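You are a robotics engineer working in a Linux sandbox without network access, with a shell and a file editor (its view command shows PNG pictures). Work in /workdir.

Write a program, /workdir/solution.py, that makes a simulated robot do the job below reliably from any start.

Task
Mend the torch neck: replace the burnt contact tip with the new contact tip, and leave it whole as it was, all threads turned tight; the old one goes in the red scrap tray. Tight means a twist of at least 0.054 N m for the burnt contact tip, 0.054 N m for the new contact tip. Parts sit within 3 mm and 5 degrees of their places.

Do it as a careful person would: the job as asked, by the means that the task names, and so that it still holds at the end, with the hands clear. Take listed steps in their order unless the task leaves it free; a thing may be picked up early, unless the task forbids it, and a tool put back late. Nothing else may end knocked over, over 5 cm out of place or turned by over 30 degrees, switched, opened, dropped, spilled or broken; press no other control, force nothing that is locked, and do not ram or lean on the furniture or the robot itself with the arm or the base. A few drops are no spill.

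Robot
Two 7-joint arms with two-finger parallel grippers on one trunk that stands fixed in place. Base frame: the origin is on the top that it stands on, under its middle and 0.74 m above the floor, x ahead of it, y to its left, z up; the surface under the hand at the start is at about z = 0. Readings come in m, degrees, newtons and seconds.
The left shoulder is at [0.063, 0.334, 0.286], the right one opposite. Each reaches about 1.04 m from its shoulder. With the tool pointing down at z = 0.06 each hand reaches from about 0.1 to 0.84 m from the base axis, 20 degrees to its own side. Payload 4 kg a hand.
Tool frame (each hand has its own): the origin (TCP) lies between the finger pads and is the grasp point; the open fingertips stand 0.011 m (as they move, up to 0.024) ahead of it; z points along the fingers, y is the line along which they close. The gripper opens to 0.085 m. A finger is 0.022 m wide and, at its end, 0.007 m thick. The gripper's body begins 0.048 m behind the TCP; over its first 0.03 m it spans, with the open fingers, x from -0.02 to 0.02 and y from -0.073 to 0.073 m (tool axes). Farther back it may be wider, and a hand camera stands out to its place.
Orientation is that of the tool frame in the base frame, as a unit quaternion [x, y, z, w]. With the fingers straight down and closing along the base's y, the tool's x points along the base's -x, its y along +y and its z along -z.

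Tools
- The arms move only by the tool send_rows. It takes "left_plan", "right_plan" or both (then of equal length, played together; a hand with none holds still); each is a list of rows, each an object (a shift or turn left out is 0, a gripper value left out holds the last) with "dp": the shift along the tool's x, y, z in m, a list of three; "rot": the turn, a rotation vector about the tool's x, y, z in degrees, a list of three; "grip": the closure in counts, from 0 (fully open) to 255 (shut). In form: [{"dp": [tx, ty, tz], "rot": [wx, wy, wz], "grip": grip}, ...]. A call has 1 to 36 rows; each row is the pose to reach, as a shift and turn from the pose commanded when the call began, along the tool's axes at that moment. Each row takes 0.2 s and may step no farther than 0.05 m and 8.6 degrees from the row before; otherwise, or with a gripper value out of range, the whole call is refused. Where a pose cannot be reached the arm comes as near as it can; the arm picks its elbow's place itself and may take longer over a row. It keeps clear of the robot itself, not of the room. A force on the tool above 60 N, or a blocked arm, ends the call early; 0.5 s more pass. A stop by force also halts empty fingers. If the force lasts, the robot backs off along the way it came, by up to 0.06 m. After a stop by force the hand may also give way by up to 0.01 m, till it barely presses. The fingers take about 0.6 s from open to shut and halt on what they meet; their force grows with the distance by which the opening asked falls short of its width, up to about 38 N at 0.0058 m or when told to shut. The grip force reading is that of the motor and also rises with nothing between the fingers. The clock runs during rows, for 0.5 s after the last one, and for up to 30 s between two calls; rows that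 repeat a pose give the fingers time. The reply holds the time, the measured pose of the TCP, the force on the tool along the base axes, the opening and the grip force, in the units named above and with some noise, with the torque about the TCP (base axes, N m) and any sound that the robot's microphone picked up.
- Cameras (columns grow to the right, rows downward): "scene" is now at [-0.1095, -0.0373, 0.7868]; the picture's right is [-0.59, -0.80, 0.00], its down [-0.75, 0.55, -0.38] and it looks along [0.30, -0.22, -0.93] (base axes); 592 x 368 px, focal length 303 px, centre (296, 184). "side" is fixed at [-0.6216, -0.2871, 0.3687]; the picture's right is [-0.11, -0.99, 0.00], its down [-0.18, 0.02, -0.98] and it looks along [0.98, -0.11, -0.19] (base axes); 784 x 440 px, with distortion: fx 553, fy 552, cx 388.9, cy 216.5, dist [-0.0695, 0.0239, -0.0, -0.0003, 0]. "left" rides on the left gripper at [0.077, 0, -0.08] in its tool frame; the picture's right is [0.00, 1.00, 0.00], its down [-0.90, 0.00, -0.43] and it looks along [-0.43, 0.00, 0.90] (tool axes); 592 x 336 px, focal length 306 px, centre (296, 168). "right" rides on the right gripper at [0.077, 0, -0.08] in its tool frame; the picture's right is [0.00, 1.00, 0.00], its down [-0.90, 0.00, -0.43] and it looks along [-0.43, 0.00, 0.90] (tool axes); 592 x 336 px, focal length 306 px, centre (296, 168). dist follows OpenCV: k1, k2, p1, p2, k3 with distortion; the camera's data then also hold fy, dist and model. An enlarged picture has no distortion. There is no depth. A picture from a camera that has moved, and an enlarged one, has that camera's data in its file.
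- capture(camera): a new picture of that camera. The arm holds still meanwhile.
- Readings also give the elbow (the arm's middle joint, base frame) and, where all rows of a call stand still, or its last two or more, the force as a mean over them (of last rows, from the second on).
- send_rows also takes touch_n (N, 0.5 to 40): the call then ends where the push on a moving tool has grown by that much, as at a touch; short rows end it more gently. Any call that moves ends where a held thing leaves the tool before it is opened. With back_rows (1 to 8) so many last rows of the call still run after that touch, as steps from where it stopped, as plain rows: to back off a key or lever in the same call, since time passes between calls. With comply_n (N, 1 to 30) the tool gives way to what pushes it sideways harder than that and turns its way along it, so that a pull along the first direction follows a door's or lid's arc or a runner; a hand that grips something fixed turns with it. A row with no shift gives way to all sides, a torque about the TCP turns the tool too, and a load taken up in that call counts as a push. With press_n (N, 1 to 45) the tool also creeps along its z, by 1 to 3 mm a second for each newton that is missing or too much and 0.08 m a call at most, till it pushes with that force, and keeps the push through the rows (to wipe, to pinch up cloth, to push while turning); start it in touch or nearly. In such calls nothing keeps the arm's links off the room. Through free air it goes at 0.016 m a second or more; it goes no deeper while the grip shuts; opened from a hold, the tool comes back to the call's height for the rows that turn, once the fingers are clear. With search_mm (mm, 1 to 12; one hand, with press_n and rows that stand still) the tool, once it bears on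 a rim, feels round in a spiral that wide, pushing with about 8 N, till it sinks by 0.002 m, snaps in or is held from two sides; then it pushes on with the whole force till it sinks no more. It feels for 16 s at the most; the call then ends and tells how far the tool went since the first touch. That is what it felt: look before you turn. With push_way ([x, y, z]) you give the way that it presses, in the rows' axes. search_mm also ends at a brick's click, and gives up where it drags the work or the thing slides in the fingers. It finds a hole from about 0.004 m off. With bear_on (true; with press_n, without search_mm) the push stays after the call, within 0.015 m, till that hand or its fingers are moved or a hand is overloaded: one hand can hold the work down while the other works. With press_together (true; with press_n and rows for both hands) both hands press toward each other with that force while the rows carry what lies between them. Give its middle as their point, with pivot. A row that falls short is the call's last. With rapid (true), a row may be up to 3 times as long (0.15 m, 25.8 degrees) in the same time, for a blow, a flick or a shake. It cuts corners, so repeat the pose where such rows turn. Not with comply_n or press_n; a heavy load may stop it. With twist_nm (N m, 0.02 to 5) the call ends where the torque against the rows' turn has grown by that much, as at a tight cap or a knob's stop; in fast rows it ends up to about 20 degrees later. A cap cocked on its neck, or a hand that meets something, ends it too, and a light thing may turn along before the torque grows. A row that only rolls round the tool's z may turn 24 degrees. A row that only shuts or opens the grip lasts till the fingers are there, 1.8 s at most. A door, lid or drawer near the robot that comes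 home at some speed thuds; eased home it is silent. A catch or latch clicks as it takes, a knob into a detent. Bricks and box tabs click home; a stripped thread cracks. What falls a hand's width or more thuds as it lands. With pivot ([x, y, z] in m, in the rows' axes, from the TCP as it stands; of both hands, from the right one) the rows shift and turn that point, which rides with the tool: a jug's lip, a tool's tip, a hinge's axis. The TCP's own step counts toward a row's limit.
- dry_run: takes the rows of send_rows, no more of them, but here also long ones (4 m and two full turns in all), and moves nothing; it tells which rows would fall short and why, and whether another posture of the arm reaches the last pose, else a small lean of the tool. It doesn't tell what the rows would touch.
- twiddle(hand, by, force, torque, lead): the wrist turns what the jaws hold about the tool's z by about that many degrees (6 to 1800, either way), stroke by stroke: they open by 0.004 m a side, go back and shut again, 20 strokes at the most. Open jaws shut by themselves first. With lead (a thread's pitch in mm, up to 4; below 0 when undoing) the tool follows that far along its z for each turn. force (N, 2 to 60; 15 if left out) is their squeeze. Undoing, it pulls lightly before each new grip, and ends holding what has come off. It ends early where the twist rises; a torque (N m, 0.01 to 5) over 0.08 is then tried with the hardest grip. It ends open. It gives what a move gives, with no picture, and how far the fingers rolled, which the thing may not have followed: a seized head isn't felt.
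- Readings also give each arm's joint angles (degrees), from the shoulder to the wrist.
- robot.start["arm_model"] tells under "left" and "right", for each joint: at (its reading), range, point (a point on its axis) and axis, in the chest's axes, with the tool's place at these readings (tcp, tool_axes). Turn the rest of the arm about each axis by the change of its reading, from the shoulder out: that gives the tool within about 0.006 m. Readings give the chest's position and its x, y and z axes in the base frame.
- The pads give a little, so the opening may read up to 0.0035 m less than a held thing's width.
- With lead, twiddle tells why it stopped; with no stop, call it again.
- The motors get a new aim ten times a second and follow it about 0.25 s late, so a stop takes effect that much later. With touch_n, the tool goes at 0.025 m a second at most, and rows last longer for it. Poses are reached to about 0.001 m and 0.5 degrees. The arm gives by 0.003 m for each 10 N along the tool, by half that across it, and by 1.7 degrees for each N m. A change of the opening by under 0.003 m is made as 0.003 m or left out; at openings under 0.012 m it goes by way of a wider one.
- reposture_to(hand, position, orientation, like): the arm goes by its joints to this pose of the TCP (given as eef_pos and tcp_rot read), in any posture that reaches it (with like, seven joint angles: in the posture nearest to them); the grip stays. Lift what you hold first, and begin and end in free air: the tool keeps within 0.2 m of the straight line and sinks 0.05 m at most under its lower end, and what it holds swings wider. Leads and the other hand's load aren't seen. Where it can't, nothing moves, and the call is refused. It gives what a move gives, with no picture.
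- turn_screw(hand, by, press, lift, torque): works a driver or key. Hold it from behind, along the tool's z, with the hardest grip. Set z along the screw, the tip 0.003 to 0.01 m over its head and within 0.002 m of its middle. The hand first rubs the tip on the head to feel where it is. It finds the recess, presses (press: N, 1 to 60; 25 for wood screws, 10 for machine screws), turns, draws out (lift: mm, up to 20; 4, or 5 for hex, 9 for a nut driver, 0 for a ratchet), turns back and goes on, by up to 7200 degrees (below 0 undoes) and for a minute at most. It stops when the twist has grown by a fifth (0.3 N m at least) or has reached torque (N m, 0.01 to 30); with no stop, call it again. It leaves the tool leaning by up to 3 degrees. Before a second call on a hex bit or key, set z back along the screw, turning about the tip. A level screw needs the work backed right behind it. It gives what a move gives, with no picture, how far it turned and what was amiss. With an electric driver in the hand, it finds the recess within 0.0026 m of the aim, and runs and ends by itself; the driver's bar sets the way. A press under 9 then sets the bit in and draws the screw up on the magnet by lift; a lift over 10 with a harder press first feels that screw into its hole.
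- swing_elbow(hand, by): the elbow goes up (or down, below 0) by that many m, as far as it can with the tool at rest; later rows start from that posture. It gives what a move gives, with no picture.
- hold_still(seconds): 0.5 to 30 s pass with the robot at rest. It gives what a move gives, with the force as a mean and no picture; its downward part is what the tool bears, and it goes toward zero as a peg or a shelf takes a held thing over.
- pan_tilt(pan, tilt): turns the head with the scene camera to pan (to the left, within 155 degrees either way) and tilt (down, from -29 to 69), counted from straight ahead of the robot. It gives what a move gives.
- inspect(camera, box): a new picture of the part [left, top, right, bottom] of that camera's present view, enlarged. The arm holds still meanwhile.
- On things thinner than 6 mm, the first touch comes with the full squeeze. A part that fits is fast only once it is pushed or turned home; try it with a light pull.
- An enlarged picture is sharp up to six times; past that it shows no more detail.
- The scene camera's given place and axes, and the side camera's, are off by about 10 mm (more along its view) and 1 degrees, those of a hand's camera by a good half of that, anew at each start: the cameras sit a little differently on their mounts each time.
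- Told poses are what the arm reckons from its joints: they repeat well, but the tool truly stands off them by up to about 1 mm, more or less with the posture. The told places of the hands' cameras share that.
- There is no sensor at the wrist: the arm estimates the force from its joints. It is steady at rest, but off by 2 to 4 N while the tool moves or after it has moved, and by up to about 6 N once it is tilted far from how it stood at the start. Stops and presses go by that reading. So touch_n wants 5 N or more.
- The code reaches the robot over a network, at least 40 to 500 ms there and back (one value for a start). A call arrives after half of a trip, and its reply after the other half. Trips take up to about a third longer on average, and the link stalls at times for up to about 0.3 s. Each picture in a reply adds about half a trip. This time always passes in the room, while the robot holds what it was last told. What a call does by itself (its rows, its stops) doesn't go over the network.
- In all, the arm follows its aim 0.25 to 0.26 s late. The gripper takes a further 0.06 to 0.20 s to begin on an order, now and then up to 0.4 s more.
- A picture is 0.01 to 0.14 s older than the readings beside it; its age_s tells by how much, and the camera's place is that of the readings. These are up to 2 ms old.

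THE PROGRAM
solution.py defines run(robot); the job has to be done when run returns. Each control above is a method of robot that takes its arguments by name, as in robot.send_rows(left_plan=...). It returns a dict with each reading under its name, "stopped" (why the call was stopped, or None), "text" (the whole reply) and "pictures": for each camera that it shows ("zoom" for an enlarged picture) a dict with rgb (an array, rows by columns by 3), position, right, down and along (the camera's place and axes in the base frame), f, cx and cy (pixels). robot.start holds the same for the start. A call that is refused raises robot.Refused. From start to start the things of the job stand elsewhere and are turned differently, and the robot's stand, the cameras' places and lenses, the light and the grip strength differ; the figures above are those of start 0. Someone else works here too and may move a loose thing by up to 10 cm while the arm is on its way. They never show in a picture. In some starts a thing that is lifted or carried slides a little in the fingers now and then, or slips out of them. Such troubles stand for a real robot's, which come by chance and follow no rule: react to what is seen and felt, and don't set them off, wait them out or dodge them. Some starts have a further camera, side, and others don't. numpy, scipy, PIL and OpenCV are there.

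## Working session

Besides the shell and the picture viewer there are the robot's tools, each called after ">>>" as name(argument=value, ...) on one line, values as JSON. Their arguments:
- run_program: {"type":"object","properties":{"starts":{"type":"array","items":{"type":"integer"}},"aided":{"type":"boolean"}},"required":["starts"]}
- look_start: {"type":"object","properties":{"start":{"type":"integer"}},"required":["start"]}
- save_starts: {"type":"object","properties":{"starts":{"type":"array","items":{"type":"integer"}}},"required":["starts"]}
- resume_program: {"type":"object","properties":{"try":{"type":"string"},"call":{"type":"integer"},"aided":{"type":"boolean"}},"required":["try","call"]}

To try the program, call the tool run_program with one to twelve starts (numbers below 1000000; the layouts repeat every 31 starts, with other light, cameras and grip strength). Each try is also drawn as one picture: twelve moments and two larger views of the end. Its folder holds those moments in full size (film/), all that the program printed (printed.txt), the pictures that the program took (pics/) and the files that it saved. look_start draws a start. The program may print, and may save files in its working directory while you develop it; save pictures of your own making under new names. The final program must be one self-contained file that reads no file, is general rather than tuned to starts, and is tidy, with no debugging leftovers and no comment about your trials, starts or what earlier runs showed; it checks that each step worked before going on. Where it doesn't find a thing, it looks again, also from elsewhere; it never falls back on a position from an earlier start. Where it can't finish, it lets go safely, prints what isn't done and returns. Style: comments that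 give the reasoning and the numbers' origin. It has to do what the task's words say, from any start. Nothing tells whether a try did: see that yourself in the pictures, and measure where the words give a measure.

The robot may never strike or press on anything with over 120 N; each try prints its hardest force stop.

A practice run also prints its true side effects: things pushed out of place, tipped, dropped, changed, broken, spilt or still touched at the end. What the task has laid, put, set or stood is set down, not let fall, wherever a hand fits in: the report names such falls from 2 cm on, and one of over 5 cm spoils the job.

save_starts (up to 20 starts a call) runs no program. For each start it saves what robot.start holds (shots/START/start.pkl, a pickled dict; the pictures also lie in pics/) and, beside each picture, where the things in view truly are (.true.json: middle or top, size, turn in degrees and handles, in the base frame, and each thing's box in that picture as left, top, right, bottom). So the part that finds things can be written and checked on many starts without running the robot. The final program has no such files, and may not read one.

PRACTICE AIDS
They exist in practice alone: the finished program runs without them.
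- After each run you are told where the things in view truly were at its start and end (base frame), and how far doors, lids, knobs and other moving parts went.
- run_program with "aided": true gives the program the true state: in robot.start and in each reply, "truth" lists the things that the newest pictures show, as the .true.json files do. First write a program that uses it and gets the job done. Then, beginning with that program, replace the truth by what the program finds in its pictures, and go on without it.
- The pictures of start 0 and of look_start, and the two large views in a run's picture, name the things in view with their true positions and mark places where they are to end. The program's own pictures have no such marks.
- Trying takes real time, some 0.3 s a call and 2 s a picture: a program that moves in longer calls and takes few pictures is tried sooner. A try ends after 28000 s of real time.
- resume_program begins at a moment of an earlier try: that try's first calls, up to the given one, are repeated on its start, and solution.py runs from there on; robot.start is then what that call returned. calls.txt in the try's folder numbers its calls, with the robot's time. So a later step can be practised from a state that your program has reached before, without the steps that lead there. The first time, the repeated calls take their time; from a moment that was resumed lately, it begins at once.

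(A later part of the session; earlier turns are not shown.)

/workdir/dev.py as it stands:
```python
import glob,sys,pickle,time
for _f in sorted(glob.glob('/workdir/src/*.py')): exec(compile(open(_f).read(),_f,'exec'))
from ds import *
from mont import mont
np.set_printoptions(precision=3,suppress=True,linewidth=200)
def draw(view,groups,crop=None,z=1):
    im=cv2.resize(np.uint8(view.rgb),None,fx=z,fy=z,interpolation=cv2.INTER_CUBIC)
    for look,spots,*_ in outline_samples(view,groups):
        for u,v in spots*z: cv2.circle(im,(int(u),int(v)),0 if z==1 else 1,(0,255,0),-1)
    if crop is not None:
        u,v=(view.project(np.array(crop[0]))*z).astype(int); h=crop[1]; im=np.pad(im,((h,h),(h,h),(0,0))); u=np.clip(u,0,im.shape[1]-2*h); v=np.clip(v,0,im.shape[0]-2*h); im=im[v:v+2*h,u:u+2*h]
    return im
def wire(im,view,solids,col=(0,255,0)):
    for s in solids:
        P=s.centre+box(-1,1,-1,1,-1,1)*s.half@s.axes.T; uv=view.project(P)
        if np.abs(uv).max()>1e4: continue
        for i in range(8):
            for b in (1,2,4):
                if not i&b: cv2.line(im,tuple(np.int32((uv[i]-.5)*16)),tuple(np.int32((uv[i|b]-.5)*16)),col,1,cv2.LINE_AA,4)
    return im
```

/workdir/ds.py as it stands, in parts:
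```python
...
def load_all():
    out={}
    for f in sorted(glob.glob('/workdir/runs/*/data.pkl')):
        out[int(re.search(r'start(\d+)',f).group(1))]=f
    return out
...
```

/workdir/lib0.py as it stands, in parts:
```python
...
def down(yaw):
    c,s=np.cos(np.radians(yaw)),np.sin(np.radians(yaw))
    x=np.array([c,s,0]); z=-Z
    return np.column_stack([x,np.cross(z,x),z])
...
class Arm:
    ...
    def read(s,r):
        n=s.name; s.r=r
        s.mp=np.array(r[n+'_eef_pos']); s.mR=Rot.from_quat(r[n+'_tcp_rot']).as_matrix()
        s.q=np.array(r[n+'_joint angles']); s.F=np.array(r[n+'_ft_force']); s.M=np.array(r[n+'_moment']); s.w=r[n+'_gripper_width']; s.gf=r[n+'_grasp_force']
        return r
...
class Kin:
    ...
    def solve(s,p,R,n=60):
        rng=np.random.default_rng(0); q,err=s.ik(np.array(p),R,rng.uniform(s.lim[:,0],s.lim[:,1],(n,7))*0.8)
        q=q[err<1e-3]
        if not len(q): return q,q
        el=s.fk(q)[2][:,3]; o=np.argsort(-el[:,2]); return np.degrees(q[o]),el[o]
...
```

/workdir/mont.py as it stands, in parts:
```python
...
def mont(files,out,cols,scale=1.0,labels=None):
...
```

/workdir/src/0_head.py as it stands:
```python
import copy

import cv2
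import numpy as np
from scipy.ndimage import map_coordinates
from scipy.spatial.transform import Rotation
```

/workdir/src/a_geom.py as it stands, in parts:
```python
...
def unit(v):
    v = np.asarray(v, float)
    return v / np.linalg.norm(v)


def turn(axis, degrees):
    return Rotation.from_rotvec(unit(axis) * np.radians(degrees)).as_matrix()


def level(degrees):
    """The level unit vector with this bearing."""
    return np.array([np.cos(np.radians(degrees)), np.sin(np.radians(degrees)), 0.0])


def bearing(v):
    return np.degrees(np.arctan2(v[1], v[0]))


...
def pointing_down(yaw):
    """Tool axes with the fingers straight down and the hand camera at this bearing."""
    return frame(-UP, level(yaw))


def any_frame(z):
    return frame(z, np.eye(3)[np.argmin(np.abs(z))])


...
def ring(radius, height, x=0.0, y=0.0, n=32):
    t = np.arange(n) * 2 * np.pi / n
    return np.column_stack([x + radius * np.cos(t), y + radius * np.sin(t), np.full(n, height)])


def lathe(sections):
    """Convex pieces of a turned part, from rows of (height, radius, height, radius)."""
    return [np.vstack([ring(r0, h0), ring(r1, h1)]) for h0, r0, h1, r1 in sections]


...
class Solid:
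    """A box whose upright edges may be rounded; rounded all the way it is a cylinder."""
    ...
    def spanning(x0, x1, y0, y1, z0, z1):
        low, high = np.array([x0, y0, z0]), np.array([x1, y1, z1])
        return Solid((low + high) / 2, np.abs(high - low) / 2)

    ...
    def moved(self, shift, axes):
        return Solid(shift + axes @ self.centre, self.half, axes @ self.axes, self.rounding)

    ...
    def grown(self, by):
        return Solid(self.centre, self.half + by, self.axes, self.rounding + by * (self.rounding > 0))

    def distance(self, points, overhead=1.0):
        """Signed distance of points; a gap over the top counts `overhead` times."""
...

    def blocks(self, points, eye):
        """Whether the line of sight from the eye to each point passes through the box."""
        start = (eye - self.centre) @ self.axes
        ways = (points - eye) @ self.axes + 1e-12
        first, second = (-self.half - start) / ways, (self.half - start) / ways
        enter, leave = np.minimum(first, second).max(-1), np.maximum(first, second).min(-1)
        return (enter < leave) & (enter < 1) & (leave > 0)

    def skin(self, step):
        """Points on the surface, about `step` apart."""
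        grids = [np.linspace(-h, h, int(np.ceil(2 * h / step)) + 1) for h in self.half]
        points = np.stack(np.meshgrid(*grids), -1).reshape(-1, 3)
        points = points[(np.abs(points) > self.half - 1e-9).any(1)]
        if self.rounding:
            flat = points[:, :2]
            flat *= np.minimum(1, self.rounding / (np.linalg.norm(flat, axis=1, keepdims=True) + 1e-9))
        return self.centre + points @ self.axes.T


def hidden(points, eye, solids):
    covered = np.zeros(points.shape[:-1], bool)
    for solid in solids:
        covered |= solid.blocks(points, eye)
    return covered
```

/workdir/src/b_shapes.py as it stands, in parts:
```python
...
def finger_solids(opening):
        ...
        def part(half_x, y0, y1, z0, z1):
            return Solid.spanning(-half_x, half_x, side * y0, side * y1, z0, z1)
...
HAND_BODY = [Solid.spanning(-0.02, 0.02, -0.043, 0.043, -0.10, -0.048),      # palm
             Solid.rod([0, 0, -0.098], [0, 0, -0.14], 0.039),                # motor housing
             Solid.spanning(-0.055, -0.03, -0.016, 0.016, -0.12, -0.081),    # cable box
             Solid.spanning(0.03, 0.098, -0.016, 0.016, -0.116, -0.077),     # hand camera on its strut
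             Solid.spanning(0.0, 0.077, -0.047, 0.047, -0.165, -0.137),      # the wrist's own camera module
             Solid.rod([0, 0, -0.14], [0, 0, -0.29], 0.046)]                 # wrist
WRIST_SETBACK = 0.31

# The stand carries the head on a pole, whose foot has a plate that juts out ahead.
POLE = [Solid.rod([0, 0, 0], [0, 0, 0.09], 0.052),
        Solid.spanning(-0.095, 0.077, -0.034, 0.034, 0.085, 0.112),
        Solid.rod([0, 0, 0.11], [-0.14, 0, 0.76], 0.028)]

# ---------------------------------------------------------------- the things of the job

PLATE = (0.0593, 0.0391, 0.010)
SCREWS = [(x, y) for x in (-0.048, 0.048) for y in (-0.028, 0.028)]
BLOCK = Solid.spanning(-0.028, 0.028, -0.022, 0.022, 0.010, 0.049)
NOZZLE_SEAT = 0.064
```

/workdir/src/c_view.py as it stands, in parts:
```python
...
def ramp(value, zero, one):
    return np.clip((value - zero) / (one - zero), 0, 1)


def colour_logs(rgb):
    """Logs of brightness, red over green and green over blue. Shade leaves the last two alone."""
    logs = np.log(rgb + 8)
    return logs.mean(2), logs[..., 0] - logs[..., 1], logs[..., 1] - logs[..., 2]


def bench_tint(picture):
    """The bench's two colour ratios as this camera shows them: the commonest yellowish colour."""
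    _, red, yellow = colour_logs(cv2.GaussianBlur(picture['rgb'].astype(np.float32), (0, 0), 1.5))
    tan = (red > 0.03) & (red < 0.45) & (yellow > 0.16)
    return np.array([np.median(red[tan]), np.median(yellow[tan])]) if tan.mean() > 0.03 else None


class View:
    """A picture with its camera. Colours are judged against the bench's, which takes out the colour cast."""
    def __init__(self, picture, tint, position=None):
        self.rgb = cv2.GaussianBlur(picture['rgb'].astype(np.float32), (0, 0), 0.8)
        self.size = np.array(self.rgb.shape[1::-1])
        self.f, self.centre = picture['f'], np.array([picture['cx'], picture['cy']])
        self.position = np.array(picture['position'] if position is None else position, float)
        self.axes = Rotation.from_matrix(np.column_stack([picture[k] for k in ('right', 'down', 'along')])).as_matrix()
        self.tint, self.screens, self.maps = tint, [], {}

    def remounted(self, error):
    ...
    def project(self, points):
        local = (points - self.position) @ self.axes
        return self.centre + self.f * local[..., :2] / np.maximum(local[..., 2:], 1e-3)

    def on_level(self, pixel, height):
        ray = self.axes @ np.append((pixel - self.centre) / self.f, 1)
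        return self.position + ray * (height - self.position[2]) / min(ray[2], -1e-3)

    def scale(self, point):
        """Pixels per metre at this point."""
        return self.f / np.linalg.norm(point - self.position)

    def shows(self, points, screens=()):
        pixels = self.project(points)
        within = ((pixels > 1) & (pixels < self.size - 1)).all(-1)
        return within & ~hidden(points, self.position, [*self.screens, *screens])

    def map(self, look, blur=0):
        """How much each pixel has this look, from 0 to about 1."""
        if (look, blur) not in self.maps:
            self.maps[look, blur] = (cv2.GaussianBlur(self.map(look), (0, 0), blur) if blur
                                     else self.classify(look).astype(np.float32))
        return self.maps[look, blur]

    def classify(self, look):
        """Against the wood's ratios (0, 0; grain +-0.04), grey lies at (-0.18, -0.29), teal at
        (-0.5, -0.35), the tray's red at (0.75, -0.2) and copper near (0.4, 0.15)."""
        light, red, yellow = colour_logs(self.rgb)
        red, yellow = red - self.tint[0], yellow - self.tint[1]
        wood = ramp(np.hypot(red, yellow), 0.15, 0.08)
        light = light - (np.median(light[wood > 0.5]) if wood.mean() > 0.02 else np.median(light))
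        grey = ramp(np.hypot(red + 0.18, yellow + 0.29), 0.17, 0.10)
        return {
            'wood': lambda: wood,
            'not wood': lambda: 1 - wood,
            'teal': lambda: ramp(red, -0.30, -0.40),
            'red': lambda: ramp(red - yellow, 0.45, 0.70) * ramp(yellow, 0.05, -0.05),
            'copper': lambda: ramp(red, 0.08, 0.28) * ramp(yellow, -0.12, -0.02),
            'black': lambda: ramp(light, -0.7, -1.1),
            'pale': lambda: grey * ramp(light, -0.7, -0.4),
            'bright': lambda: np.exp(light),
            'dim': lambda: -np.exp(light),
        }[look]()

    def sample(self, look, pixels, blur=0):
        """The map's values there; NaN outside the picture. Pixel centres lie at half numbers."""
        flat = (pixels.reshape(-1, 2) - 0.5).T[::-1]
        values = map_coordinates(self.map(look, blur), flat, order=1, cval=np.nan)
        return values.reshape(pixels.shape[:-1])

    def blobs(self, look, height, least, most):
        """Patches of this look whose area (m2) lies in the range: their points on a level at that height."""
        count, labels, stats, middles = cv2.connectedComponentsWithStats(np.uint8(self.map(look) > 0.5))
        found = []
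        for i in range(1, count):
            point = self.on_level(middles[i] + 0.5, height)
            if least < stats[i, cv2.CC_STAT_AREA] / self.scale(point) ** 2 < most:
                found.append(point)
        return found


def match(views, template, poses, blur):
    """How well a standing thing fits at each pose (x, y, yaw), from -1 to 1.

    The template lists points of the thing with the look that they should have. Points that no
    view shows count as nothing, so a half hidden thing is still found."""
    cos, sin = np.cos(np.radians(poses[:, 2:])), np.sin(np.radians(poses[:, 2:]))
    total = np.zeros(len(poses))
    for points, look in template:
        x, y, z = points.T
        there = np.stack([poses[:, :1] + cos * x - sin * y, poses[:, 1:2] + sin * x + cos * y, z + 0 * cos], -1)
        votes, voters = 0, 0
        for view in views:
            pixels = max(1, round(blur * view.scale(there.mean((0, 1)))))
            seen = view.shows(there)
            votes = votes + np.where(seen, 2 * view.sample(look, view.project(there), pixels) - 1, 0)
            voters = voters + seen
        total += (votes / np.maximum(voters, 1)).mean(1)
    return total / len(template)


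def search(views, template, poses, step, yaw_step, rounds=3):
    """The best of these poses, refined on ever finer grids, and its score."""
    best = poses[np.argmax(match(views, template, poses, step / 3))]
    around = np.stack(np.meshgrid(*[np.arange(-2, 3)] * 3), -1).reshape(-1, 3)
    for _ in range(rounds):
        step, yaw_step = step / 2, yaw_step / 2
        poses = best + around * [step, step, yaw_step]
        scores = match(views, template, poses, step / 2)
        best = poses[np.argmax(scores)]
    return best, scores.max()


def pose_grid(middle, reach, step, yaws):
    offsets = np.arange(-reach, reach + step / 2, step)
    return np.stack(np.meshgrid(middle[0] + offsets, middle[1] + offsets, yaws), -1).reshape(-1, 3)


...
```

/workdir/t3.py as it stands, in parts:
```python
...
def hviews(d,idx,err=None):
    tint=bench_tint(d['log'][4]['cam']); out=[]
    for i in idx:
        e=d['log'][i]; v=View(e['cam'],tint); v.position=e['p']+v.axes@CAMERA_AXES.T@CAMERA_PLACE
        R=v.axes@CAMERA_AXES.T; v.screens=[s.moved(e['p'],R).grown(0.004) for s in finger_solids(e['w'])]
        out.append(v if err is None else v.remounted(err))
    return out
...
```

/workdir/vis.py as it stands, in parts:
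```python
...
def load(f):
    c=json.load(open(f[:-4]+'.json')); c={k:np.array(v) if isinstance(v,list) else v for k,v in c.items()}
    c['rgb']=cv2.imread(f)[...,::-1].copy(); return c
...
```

```bash
cd /workdir && python3 - <<'E'
s=open('src/b_shapes.py').read()
s=s[:s.index('# ---------------------------------------------------------------- the things of the job')]
s+='''# ---------------------------------------------------------------- the things of the job
# Sizes (m) were measured in calibrated close-ups. Where things stand is found anew each time.

PLATE = (0.0593, 0.0391, 0.010)     # half length, half width and thickness of the clamp's base plate
BLOCK = Solid.spanning(-0.028, 0.028, -0.022, 0.022, 0.0, 0.049)
CLAMP = [Solid.spanning(-0.06, 0.06, -0.04, 0.04, -0.01, PLATE[2]), BLOCK,
         Solid.spanning(-0.034, 0.034, -0.007, 0.007, 0.021, 0.036),    # the side bolt, on either end
         Solid.rod([0, 0, 0.045], [0, 0, 0.064], 0.015),
         *[Solid.rod([x, y, 0], [x, y, 0.0127], 0.0052) for x in (-0.048, 0.048) for y in (-0.028, 0.028)]]
NOZZLE_SEAT = 0.064                 # height of the nozzle's lower end when it is home
NECK_TOP = 0.106
NECK = [Solid.rod([0, 0, NOZZLE_SEAT], [0, 0, 0.102], 0.0115), Solid.rod([0, 0, 0.1], [0, 0, NECK_TOP], 0.008)]
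TIP_SEAT = 0.098                    # height of a tip's lower end when it is tight
TIP_LOOSE = 0.103                   # and when it only stands in the bore, on its first thread
PITCH_MM = 1.5

HOLDER = [Solid.spanning(-0.025, 0.025, -0.025, 0.025, -0.01, 0.016),
          Solid.spanning(-0.047, 0.047, -0.0115, 0.0115, -0.01, 0.0045)]

TRAY_HALF, TRAY_HEIGHT, TRAY_FLOOR = (0.06, 0.045), 0.026, 0.004
TRAY = [Solid.spanning(-0.06, 0.06, -0.045, 0.045, -0.01, TRAY_FLOOR),
        *[Solid.spanning(-0.06, 0.06, s * 0.040, s * 0.045, 0, TRAY_HEIGHT) for s in (1, -1)],
        *[Solid.spanning(s * 0.055, s * 0.06, -0.045, 0.045, 0, TRAY_HEIGHT) for s in (1, -1)]]

# The leaflet is a board that leans back at 60 degrees on a prop. Its origin is its lower edge's middle.
BOARD_HALF, BOARD_LENGTH, BOARD_AXES = 0.21, 0.305, turn([1, 0, 0], 60)
LEAFLET = [Solid.spanning(-BOARD_HALF, BOARD_HALF, -0.002, BOARD_LENGTH, -0.04, 0).moved(np.zeros(3), BOARD_AXES),
           Solid.spanning(-BOARD_HALF, BOARD_HALF, 0.09, 0.195, 0, 0.15)]
BENCH = Solid.spanning(-2, 2, -2, 2, -1, 0)


class Part:
    """A turned part. Its frame has the origin at mid length, and z toward the end that is up when fitted."""

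    def __init__(self, name, look, sections, width, shank, lying):
        self.name, self.look, self.width = name, look, width
        self.length = sections[-1][2]
        self.shank = np.array(shank) - self.length / 2      # the stretch that the pads may take
        self.lying_height, self.lying_slope = lying
        self.pieces = [piece - [0, 0, self.length / 2] for piece in lathe(sections)]
        self.solids = [Solid.rod([0, 0, h0 - self.length / 2], [0, 0, h1 - self.length / 2], max(r0, r1))
                       for h0, r0, h1, r1 in sections]

    def lying(self, point, heading, floor=0.0):
        """Its pose (middle, axis) at rest on its side."""
        slope = np.radians(self.lying_slope)
        return (np.array([point[0], point[1], floor + self.lying_height]),
                np.cos(slope) * level(heading) + np.sin(slope) * UP)

    def standing(self, point, floor=0.0):
        return np.array([point[0], point[1], floor + self.length / 2]), UP

    def outline(self, pose):
        return [pose[0] + piece @ any_frame(pose[1]).T for piece in self.pieces]

    def solids_at(self, pose):
        return [solid.moved(pose[0], any_frame(pose[1])) for solid in self.solids]


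# Pilot, thread, collar, shank and nose. On its side a tip rests on collar and shank, 8 degrees nose down.
TIP_SECTIONS = [(0, 0.00395, 0.0026, 0.00395), (0.0026, 0.0047, 0.0079, 0.0047), (0.0079, 0.00925, 0.0107, 0.00925),
                (0.0107, 0.00612, 0.034, 0.00612), (0.034, 0.00612, 0.042, 0.0034)]
NEW_TIP = Part('new contact tip', 'copper', TIP_SECTIONS, 0.0123, (0.0107, 0.034), (0.0079, -7.7))
OLD_TIP = Part('burnt contact tip', 'burnt', TIP_SECTIONS, 0.0123, (0.0107, 0.034), (0.0079, -7.7))
NOZZLE = Part('nozzle', 'steel', [(0, 0.015, 0.054, 0.015), (0.054, 0.015, 0.078, 0.0101)],
              0.030, (0.0, 0.054), (0.015, 0.0))
'''
open('src/b_shapes.py','w').write(s)
E
cat > src/d_find.py <<'E'


# ---------------------------------------------------------------- finding things

def rectangle(half_x, half_y, height, step):
    """Points round a level rectangle."""
    points = Solid([0, 0, height], [half_x, half_y, 0]).skin(step)
    return points[(np.abs(points[:, :2]) > np.array([half_x, half_y]) - 1e-9).any(1)]


# Each template takes the margin by which its points keep off the thing's edges.

def clamp_template(margin):
    """The leaflet's drawings of the clamp fail on the wood round it."""
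    return [(rectangle(PLATE[0] - margin, PLATE[1] - margin, PLATE[2], 0.012), 'black'),
            (rectangle(0.028 - margin, 0.022 - margin, 0.045, 0.012), 'teal'),
            (rectangle(PLATE[0] + 2 * margin, PLATE[1] + 2 * margin, 0.005, 0.012), 'wood')]


def tray_template(margin):
    return [(rectangle(TRAY_HALF[0] - margin, TRAY_HALF[1] - margin, TRAY_HEIGHT, 0.01), 'red'),
            (rectangle(TRAY_HALF[0] - margin, TRAY_HALF[1] - margin, 0.002, 0.01), 'red'),
            (rectangle(TRAY_HALF[0] + margin, TRAY_HALF[1] + margin, TRAY_HEIGHT, 0.01), 'not red')]


def holder_template(margin):
    """The block is as tan as the bench; its hole and its two steel tabs give it away."""
    ends = np.array([[x, y, 1] for x in (1, -1) for y in (1, -1)])
    inset = min(margin, 0.005)
    return [(ring(0.005 - min(margin, 0.004), 0.016, n=6), 'black'),
            (np.vstack([ends * [x, 0.0115 - inset, 0.004] for x in (0.034, 0.047 - inset)]), 'not wood'),
            (np.vstack([ring(r, 0.016, n=8) for r in (0.006 + margin, 0.018)]), 'wood'),
            (np.vstack([ends * [0.04, 0.0115 + margin, 0.002], ends * [0.047 + margin, 0.005, 0.002]]), 'wood')]


def leaflet_template(margin):
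    """Paper along the rim, wood outside the low edges, and teal drawings, which the floor hasn't."""
    def on_board(xs, ups):
        return np.array([[x, up, 0] for x in xs for up in ups]) @ BOARD_AXES.T
    across, sides = np.linspace(-0.19, 0.19, 12), np.array([1, -1])
    return [(np.vstack([on_board(across, [margin]), on_board(across[::2], [0.1, 0.2, BOARD_LENGTH - 0.02])]), 'not wood'),
            (on_board(sides * (BOARD_HALF - margin), np.linspace(0.02, 0.28, 8)), 'not wood'),
            (on_board(across, [-1.5 * margin]), 'wood'),
            (on_board(sides * (BOARD_HALF + margin), np.linspace(0.0, 0.1, 6)), 'wood'),
            (on_board([-0.14, 0, 0.14], [0.06, 0.18]), 'near teal')]


def distinct(points, apart):
    kept = []
    for point in points:
        if all(np.linalg.norm(point[:2] - other[:2]) > apart for other in kept):
            kept.append(point)
    return kept


def best_match(views, template, seeds, reach, step, yaws, least):
    """The best pose near any of the seeds, or None if nothing there scores enough."""
    found = [search(views, template, pose_grid(seed, reach, step, yaws), step, yaws[1] - yaws[0])
             for seed in distinct(seeds, reach) if np.hypot(seed[0], seed[1]) < WORKING_RANGE]
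    pose, score = max(found, key=lambda f: f[1], default=(None, -1))
    return pose if score > least else None


def find_clamp(views):
    seeds = [seed for view in views for seed in view.blobs('teal', 0.04, 3e-4, 8e-3)]
    return best_match(views, clamp_template, seeds, 0.024, 0.008, np.arange(0, 180, 15), 0.35)


def find_tray(views):
    seeds = [seed for view in views for seed in view.blobs('red', 0.015, 1.5e-3, 2.5e-2)]
    return best_match(views, tray_template, seeds, 0.05, 0.01, np.arange(0, 180, 15), 0.3)


def find_holder(views):
    seeds = [seed for view in views for seed in view.blobs('black', 0.016, 2e-5, 1.3e-4)]
    seeds = np.array(distinct(seeds, 0.004)).reshape(-1, 3)
    seeds = seeds[match(views, holder_template(0.004)[::2], seeds * [1, 1, 0], 0.001) > 0.2] if len(seeds) else []
    return best_match(views, holder_template, seeds, 0.004, 0.004, np.arange(0, 180, 10), 0.3)


def find_leaflet(views, clamp):
    """It stands within reading range of the work, and faces it."""
    poses = pose_grid(clamp, 0.5, 0.025, np.arange(0, 360, 10))
    to_work = clamp[:2] - poses[:, :2]
    ahead = to_work[:, 0] * np.sin(np.radians(poses[:, 2])) - to_work[:, 1] * np.cos(np.radians(poses[:, 2]))
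    pose, score = search(views, leaflet_template, poses[ahead > 0.04], 0.025, 10, rounds=4)
    return pose if score > 0.25 else None
E
python3 - <<'E'
s=open('/workdir/src/c_view.py').read()
a=s.index('def search('); b=s.index('def pose_grid')
s=s[:a]+'''def search(views, template, poses, step, yaw_step, rounds=3):
    """The best of these poses, refined on ever finer grids, and its score."""
    around = np.stack(np.meshgrid(*[np.arange(-2, 3)] * 3), -1).reshape(-1, 3)
    for _ in range(rounds + 1):
        margin = max(0.7 * step, 0.003)
        scores = np.concatenate([match(views, template(margin), batch, 0.6 * margin)
                                 for batch in np.array_split(poses, len(poses) // 4000 + 1)])
        best = poses[np.argmax(scores)]
        step, yaw_step = step / 2, yaw_step / 2
        poses = best + around * [step, step, yaw_step]
    return best, scores.max()


'''+s[b:]
s=s.replace('''            'copper':''','''            'not red': lambda: 1 - self.map('red'),
            'near teal': lambda: cv2.dilate(self.map('teal', 1), np.ones([int(0.06 * self.scale(np.zeros(3)))] * 2)),
            'copper':''')
s=s.replace('''            pixels = max(1, round(blur * view.scale(there.mean((0, 1)))))
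''','''            pixels = max(1, round(blur * view.scale(np.append(poses[:, :2].mean(0), 0))))
''')
open('/workdir/src/c_view.py','w').write(s)
s=open('/workdir/src/b_shapes.py').read()
s=s.replace("WRIST_SETBACK = 0.31\n","WRIST_SETBACK = 0.31\nWORKING_RANGE = 0.85    # from the base axis, with the tool pointing down\n")
open('/workdir/src/b_shapes.py','w').write(s)
E
cat > src/e_arm.py <<'E'


# ---------------------------------------------------------------- reach, clearance and routes

class Chain:
    """One arm's joints. All methods work on many postures at once; angles are in radians."""

    def __init__(self, start, side):
        model = start['arm_model'][side]
        origin, axes = np.array(start['chest position']), np.array(start['chest axes']).T
        self.zero, self.limits = np.radians(model['at']), np.radians(model['range'])
        self.ways = np.array([unit(axes @ way) for way in model['axis']])
        self.points = origin + np.array(model['point']) @ axes.T
        self.tcp = origin + axes @ model['tcp']
        self.tool = Rotation.from_matrix(axes @ np.array(model['tool_axes']).T).as_matrix()
        self.shoulder = np.append(self.points[0, :2], self.points[1, 2])
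        self.upper_arm, self.forearm = np.linalg.norm(np.diff(self.points[1::2], axis=0), axis=1)
        foot = self.shoulder * [1, 1, 0]
        self.column = [Solid.rod(foot, self.shoulder, 0.048),
                       Solid.rod(self.shoulder - 0.08 * UP, self.shoulder + 0.06 * UP, 0.066)]

    def forward(self, joints):
        """TCP, tool axes, and a point and the direction of each joint's axis."""
        angles = np.atleast_2d(joints) - self.zero
        axes, shift = np.broadcast_to(np.eye(3), (len(angles), 3, 3)), 0
        points, ways = np.empty((2, len(angles), 7, 3))
        for i in range(7):
            points[:, i], ways[:, i] = axes @ self.points[i] + shift, axes @ self.ways[i]
            axes = axes @ Rotation.from_rotvec(angles[:, i, None] * self.ways[i]).as_matrix()
            shift = points[:, i] - axes @ self.points[i]
        return axes @ self.tcp + shift, axes @ self.tool, points, ways

    def follow(self, joints, tcp, tool, steps=3):
        """The least joint motion toward these tool poses, as the arm makes it, and what is still missing."""
        for step in range(steps + 1):
            now_tcp, now_tool, points, ways = self.forward(joints)
            twist = Rotation.from_matrix(tool @ now_tool.transpose(0, 2, 1)).as_rotvec()
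            miss = np.hstack([tcp - now_tcp, WRIST_SETBACK * twist])
            if step == steps:
                return joints, np.linalg.norm(miss, axis=1)
            rates = np.concatenate([np.cross(ways, now_tcp[:, None] - points), WRIST_SETBACK * ways], axis=2)
            change = (rates @ np.linalg.solve(rates.transpose(0, 2, 1) @ rates + 1e-4 * np.eye(6), miss[..., None]))[..., 0]
            change *= np.minimum(1, 0.2 / (np.abs(change).max(1, keepdims=True) + 1e-9))
            joints = np.clip(joints + change, self.limits[:, 0] + 0.06, self.limits[:, 1] - 0.06)

    def raised_elbow(self, tcp, tool):
        """Elbow and wrist with the elbow at its highest, and the slack (m) that the arm then has.

        The elbow's limit keeps the wrist 0.243 m from the shoulder, and the wrist bends 117 degrees."""
        wrist = tcp - WRIST_SETBACK * tool[..., 2]
        span = np.linalg.norm(wrist - self.shoulder, axis=-1, keepdims=True)
        out = (wrist - self.shoulder) / span
        rise = UP - out[..., 2:] * out
        along = (span ** 2 + self.upper_arm ** 2 - self.forearm ** 2) / (2 * span)
        aside = np.sqrt(np.maximum(self.upper_arm ** 2 - along ** 2, 0))
        elbow = self.shoulder + along * out + aside * rise / (np.linalg.norm(rise, axis=-1, keepdims=True) + 1e-9)
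        bend = np.arccos(np.clip(((wrist - elbow) * tool[..., 2]).sum(-1) / self.forearm, -1, 1))
        slack = np.min([span[..., 0] - 0.26, self.upper_arm + self.forearm - 0.02 - span[..., 0],
                        0.2 * (np.radians(110) - bend)], axis=0)
        return elbow, wrist, slack

    def links_clearance(self, solids, elbow, wrist):
        """Upper arm and forearm are taken as rows of balls of 60 mm radius."""
        shares = np.linspace(0, 1, 6)[:, None, None]
        balls = np.concatenate([elbow + 0.5 * shares * (self.shoulder - elbow), elbow + shares * (wrist - elbow)])
        return np.min([solid.distance(balls).min(0) for solid in solids], axis=0) - 0.06

    def solids(self, joints, opening):
        tcp, tool, points, _ = self.forward(joints)
        return [*self.column, Solid.rod(self.shoulder, points[0, 3], 0.056),
                Solid(points[0, 3], [0.062] * 3, rounding=0.062), Solid.rod(points[0, 3], points[0, 5], 0.054),
                *[solid.moved(tcp[0], tool[0]) for solid in HAND_BODY + finger_solids(opening)]]


@functools.cache
def hand_skins(opening):
    """Points on the hand's surface, piece by piece: dense on the fingers, which go into the tight places."""
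    return ([solid.skin(0.004 if i % 5 < 2 else 0.01) for i, solid in enumerate(finger_solids(opening))]
            + [solid.grown(0.002).skin(0.016) for solid in HAND_BODY])


def clearance(solids, skins, tcp, tool, enough, overhead=1.0):
    """The least distance from the skins to the solids at each tool pose, counted up to `enough`."""
    middles = np.array([skin.mean(0) for skin in skins])
    radii = np.array([np.linalg.norm(skin - middle, axis=1).max() for skin, middle in zip(skins, middles)])
    turned = tool.transpose(0, 2, 1)
    middles = tcp[:, None] + middles @ turned
    least = np.full(len(tcp), enough)
    for solid in solids:
        rough = solid.distance(middles)
        least = np.minimum(least, np.where(rough.min(1) < 0, rough.min(1), enough))
        for k in np.flatnonzero((rough - radii < least[:, None]).any(0)):
            near = np.flatnonzero((rough[:, k] - radii[k] < least) & (least > -0.002))
            if len(near):
                gaps = solid.distance(tcp[near, None] + skins[k] @ turned[near], overhead)
                least[near] = np.minimum(least[near], gaps.min(1))
    return least


def to_course(tcp, tool):
    """A pose as six numbers: TCP, the lean from straight down as a level rotation vector, and the yaw.

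    Straight lines in these numbers can take the yaw the long way round, as the last joint's stop may need."""
    hinge = np.cross(-UP, tool[:, 2])
    lean = hinge / (np.linalg.norm(hinge) + 1e-12) * np.arccos(np.clip(-tool[2, 2], -1, 1))
    return np.array([*tcp, *lean[:2], np.radians(bearing(Rotation.from_rotvec(-lean).apply(tool[:, 0])))])


def from_course(course):
    lean = Rotation.from_rotvec(np.column_stack([course[:, 3:5], np.zeros(len(course))]))
    return course[:, :3], (lean * Rotation.from_rotvec(course[:, 5:] * UP)).as_matrix() @ pointing_down(0)


def sweep(corners):
    """How far the hand's outermost parts travel on each leg: the wrist in a lean, the camera in a yaw."""
    legs = np.diff(corners, axis=0)
    return np.linalg.norm(legs[:, :3], axis=1) + 0.2 * np.hypot(legs[:, 3], legs[:, 4]) + 0.1 * np.abs(legs[:, 5])


def trace(corners, step):
    """Poses along a course, no farther apart than the step. The corners are among them."""
    return np.vstack([corners[:1]] + [np.linspace(a, b, int(np.ceil(length / step)) + 1)[1:]
                                      for a, b, length in zip(corners, corners[1:], sweep(corners))])


def detours(start, goal, count, spread, rng):
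    """Courses from start to goal, with either way round for the yaw, over two random corners."""
    short = start[5] + (goal[5] - start[5] + np.pi) % (2 * np.pi) - np.pi
    for i in range(count):
        end = np.append(goal[:5], short - (i % 2) * 2 * np.pi * np.sign(short - start[5]))
        size = spread * rng.random()
        height = max(start[2], end[2]) + size * rng.uniform(0, 0.25)
        corners = []
        for near, far in ((start, end), (end, start)):
            corner = near + (far - near) * rng.uniform(0, 0.5, 3)[[0, 0, 0, 1, 1, 2]] * (rng.random() < 0.7)
            corner[:2] += size * rng.normal(0, 0.08, 2)
            corner[2] = rng.uniform(near[2], height) if rng.random() < 0.4 else height
            corner[3:5] = corner[3:5] * (1 - min(size, 1) * rng.random()) + size * rng.normal(0, 0.15, 2)
            corners.append(corner)
        yield np.array([start, end]) if i < 2 else np.array([start, *corners, end])


def routes(chain, solids, skins, joints, start, goal, keep_low):
    """Courses that the arm can follow from these joint angles without touching anything, best first."""
    rng = np.random.default_rng(0)
    start, goal = to_course(*start), to_course(*goal)
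    for count, spread in ((2, 0), (60, 0.5), (160, 1.0), (300, 1.5)):
        courses = list(detours(start, goal, count, spread, rng))
        traces = [trace(course, 0.014) for course in courses]
        tcp, tool = from_course(np.vstack(traces))
        firsts = np.cumsum([0] + [len(t) for t in traces])
        slack = chain.raised_elbow(tcp, tool)[2]
        ranked = []
        for course, first, last in zip(courses, firsts, firsts[1:]):
            if slack[first:last].min() < min(0, slack[first], slack[last - 1]) - 0.005:
                continue
            gaps = clearance(solids + chain.column, skins, tcp[first:last], tool[first:last], 0.025)
            # The wanted gap grows from what the two ends have to 25 mm, as the arm cuts its corners.
            steps = np.arange(len(gaps))
            wanted = np.minimum(0.025, np.minimum(gaps[0] + 0.003 * steps, gaps[-1] + 0.003 * steps[::-1]))
            lack = (wanted - gaps).max()
            if np.all(gaps > np.minimum(wanted - 0.001, 0.4 * wanted)) and (count > 2 or lack < 0.003):
                cost = sweep(course).sum() + 25 * lack + 2 * keep_low * course[:, 2].max()
                ranked.append((cost, first, last, course))
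        ranked = sorted(ranked, key=lambda entry: entry[0])[:40]
        if not ranked:
            continue
        firsts, lasts = (np.array([entry[k] for entry in ranked]) for k in (1, 2))
        postures, good = np.tile(joints, (len(ranked), 1)), np.ones(len(ranked), bool)
        elbows_and_wrists = []
        for step in range((lasts - firsts).max()):
            at = np.minimum(firsts + step, lasts - 1)
            postures, miss = chain.follow(postures, tcp[at], tool[at], 2)
            good &= miss < 0.002
            elbows_and_wrists.append(chain.forward(postures)[2][:, 3::2])
        links = np.concatenate(elbows_and_wrists)
        gaps = chain.links_clearance(solids, links[:, 0], links[:, 1]).reshape(-1, len(ranked))
        good &= gaps.min(0) > np.minimum(0.008, gaps[0] - 0.002)
        for i in np.flatnonzero(good):
            yield ranked[i][3], postures[i]
E
sed -i 's/^import copy/import copy\nimport functools/' src/0_head.py
cat > t7.py <<'E'
from t3 import *
cal=pickle.load(open('cal.pkl','rb'))
ims=[]; res={}
for s in sorted(load_all()):
    t0=time.time()
    d=get(s); th=d['truth']; st=pickle.load(open(f'shots/{s%31}/start.pkl','rb')); KL,KR=Chain(st,'left'),Chain(st,'right')
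    right=KR.solids(np.radians([-90,-5,0,95,0,90,0]),.085)
    tint=bench_tint(d['log'][0]['cam']); sv=[View(d['log'][i]['cam'],tint) for i in (0,1)]
    for v in sv: v.screens=[q.grown(.012) for q in POLE+right+KL.solids(np.radians(d['log'][0]['q']),.085)]
    cl=find_clamp(sv); t1=time.time(); lf=find_leaflet(sv[:1],cl); t2=time.time(); tr=find_tray(sv)
    hv=hviews(d,(2,4,6,8,12,14),cal[s][:6])
    for v in hv: v.screens+=[q.grown(.004) for q in POLE+right+KL.column]
    lf2,sc=search(hv,leaflet_template,pose_grid(lf,.03,.01,lf[2]+np.arange(-6,7,3)),.01,3) if lf is not None else (None,0)
    tr2=find_tray(hv); t3=time.time(); ho=find_holder(hv[:4]); t4=time.time()
    def err(p,T,back=0,per=180):
        if p is None or T is None: return None
        c=np.array(T.get('centre',T.get('top')))-back*level(T['yaw']+90); return np.r_[(p[:2]-c[:2])*1e3,(p[2]-T['yaw']+per/2)%per-per/2].round().astype(int)
    print(s,'clamp',err(cl,th['torch nozzle']),'leaf',err(lf,th.get('leaflet'),.0965,360),err(lf2,th.get('leaflet'),.0965,360),round(sc,2),'tray',err(tr,th['scrap']),err(tr2,th['scrap']),'holder',None if ho is None else np.r_[(turn(UP,-th['torch nozzle']['yaw'])@[*(ho[:2]-th['torch nozzle']['centre'][:2]),0])[:2]*1e3,(ho[2]-th['torch nozzle']['yaw'])%180].round(),np.diff([t0,t1,t2,t3,t4]).round(1),flush=True)
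    res[s]=dict(leaflet=lf2,holder=ho)
pickle.dump(res,open('things.pkl','wb'))
E
timeout 550 python3 t7.py
```

```text
31 clamp [4 6 0] leaf [-6  5 -1] [-1  4  0] 0.46 tray None [ 2  7 -2] holder [160.  21.  90.] [2.8 9.8 7.9 0.9]Traceback (most recent call last):
  File "/workdir/t7.py", line 10, in <module>
    cl=find_clamp(sv); t1=time.time(); lf=find_leaflet(sv[:1],cl); t2=time.time(); tr=find_tray(sv)
                                          ~~~~~~~~~~~~^^^^^^^^^^^
  File "/workdir/src/d_find.py", line 83, in find_leaflet
    poses = pose_grid(clamp, 0.5, 0.025, np.arange(0, 360, 10))
  File "/workdir/src/c_view.py", line 138, in pose_grid
    return np.stack(np.meshgrid(middle[0] + offsets, middle[1] + offsets, yaws), -1).reshape(-1, 3)
                                ~~~~~~^^^
TypeError: 'NoneType' object is not subscriptable
```

```bash
cd /workdir && python3 - <<'E'
s=open('/workdir/src/a_geom.py').read()
a=s.index('    def blocks('); b=s.index('    def skin(')
s=s[:a]+'''    def blocks(self, points, eye):
        """Whether the line of sight from the eye to each point passes through it. Round counts as eight-sided."""
        faces = self.axes @ np.array([[1, 0, 0, 0.707, 0.707], [0, 1, 0, 0.707, -0.707], [0, 0, 1, 0, 0]])
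        half = np.append(self.half, [0.707 * (self.half[:2].sum() - 2 * self.rounding) + self.rounding] * 2)
        start, ways = (eye - self.centre) @ faces, (points - eye) @ faces + 1e-12
        first, second = (-half - start) / ways, (half - start) / ways
        enter, leave = np.minimum(first, second).max(-1), np.maximum(first, second).min(-1)
        return (enter < leave) & (enter < 1) & (leave > 0)

'''+s[b:]
open('/workdir/src/a_geom.py','w').write(s)
s=open('/workdir/src/c_view.py').read()
a=s.index('    def on_level('); b=s.index('    def scale(')
s=s[:a]+'''    def on_level(self, pixels, height):
        flat = (pixels - self.centre) / self.f
        rays = flat @ self.axes[:, :2].T + self.axes[:, 2]
        return self.position + rays * (height - self.position[2]) / np.minimum(rays[..., 2:], -1e-3)

'''+s[b:]
a=s.index('    def shows('); b=s.index('    def map(')
s=s[:a]+'''    def shows(self, points):
        pixels = self.project(points)
        return ((pixels > 1) & (pixels < self.size - 1)).all(-1) & ~hidden(points, self.position, self.screens)

    @functools.cached_property
    def open_sight(self):
        """Which pixels look down to the bench's level past the screens. A border of zeros surrounds it."""
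        grid = np.stack(np.meshgrid(*[np.arange(2, n, 4) for n in self.size]), -1)
        clear = np.uint8(~hidden(self.on_level(grid, 0.0), self.position, self.screens))
        return np.pad(cv2.resize(clear, tuple(self.size), interpolation=cv2.INTER_NEAREST), 1)

    def votes(self, look, points, blur):
        """For each point, +1 to -1 for having the look or not, and whether this view has a say."""
        u, v = np.moveaxis(np.clip(self.project(points) + 1, 0, self.size + 1).astype(int), -1, 0)
        seen = self.open_sight[v, u]
        return np.pad(2 * self.map(look, blur) - 1, 1)[v, u] * seen, seen

'''+s[b:]
s=s.replace('''            seen = view.shows(there)
            votes = votes + np.where(seen, 2 * view.sample(look, view.project(there), pixels) - 1, 0)
            voters = voters + seen
''','''            vote, seen = view.votes(look, there, pixels)
            votes, voters = votes + vote, voters + seen
''')
s=s.replace('''    def sample(self, look, pixels, blur=0):''','''    def sample(self, look, pixels):''').replace("map_coordinates(self.map(look, blur),","map_coordinates(self.map(look),")
s=s.replace('''        light, red, yellow = colour_logs(self.rgb)
        red, yellow = red - self.tint[0], yellow - self.tint[1]
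        wood = ramp(np.hypot(red, yellow), 0.15, 0.08)
        light = light - (np.median(light[wood > 0.5]) if wood.mean() > 0.02 else np.median(light))
''','''        light, red, yellow, wood = self.light, self.red, self.yellow, self.wood
''')
s=s.replace('''        self.tint, self.screens, self.maps = tint, [], {}
''','''        self.screens, self.maps = [], {}
        light, red, yellow = colour_logs(self.rgb)
        self.red, self.yellow = red - tint[0], yellow - tint[1]
        self.wood = ramp(np.hypot(self.red, self.yellow), 0.15, 0.08)
        self.light = light - np.median(light[self.wood > 0.5] if self.wood.mean() > 0.02 else light)
''')
s=s.replace("if least < stats[i, cv2.CC_STAT_AREA] / self.scale(point) ** 2 < most:","if least < stats[i, cv2.CC_STAT_AREA] / self.scale(point) ** 2 < most:")
open('/workdir/src/c_view.py','w').write(s)
E
cat > t8.py <<'E'
from t3 import *
ims=[]
for s in (31,32,45,59):
    d=get(s); th=d['truth']; st=pickle.load(open(f'shots/{s%31}/start.pkl','rb')); KL,KR=Chain(st,'left'),Chain(st,'right')
    right=KR.solids(np.radians([-90,-5,0,95,0,90,0]),.085)
    tint=bench_tint(d['log'][0]['cam']); sv=[View(d['log'][i]['cam'],tint) for i in (0,1)]
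    for v in sv: v.screens=[q.grown(.008) for q in POLE+right+KL.solids(np.radians(d['log'][0]['q']),.085)]
    T=th['torch nozzle']; p=np.array([[*T['centre'][:2],T['yaw']]])
    p,sc=search(sv,clamp_template,pose_grid(p[0],.024,.008,np.arange(0,180,15)),.008,15)
    print(s,p,sc,[match(sv,[t],p[None],.002).round(2) for t in clamp_template(.003)],len(sv[1].blobs('teal',.04,3e-4,8e-3)))
    for v in sv: ims.append(np.uint8(v.rgb*(0.5+0.5*v.open_sight[1:-1,1:-1,None])))
    v=sv[1]; ims.append(np.uint8(255*np.dstack([v.map('wood')*.6+v.map('red')*.4,v.map('teal'),v.map('black')])))
mont(ims,'v/a.png',3,0.85)
E
python3 t8.py
```

```text
31 [  0.028  -0.173 135.   ] 0.5614463786284128 [array([0.36]), array([0.33]), array([0.99])] 4
32 [ 0.101 -0.154 90.   ] 0.5645488401254019 [array([0.4]), array([0.43]), array([0.86])] 4
45 [  0.027  -0.186 135.   ] 0.6642786661783854 [array([0.58]), array([0.41]), array([0.99])] 5
59 [ 0.099 -0.201 91.875] 0.41838956624269485 [array([0.09]), array([0.29]), array([0.88])] 2
```

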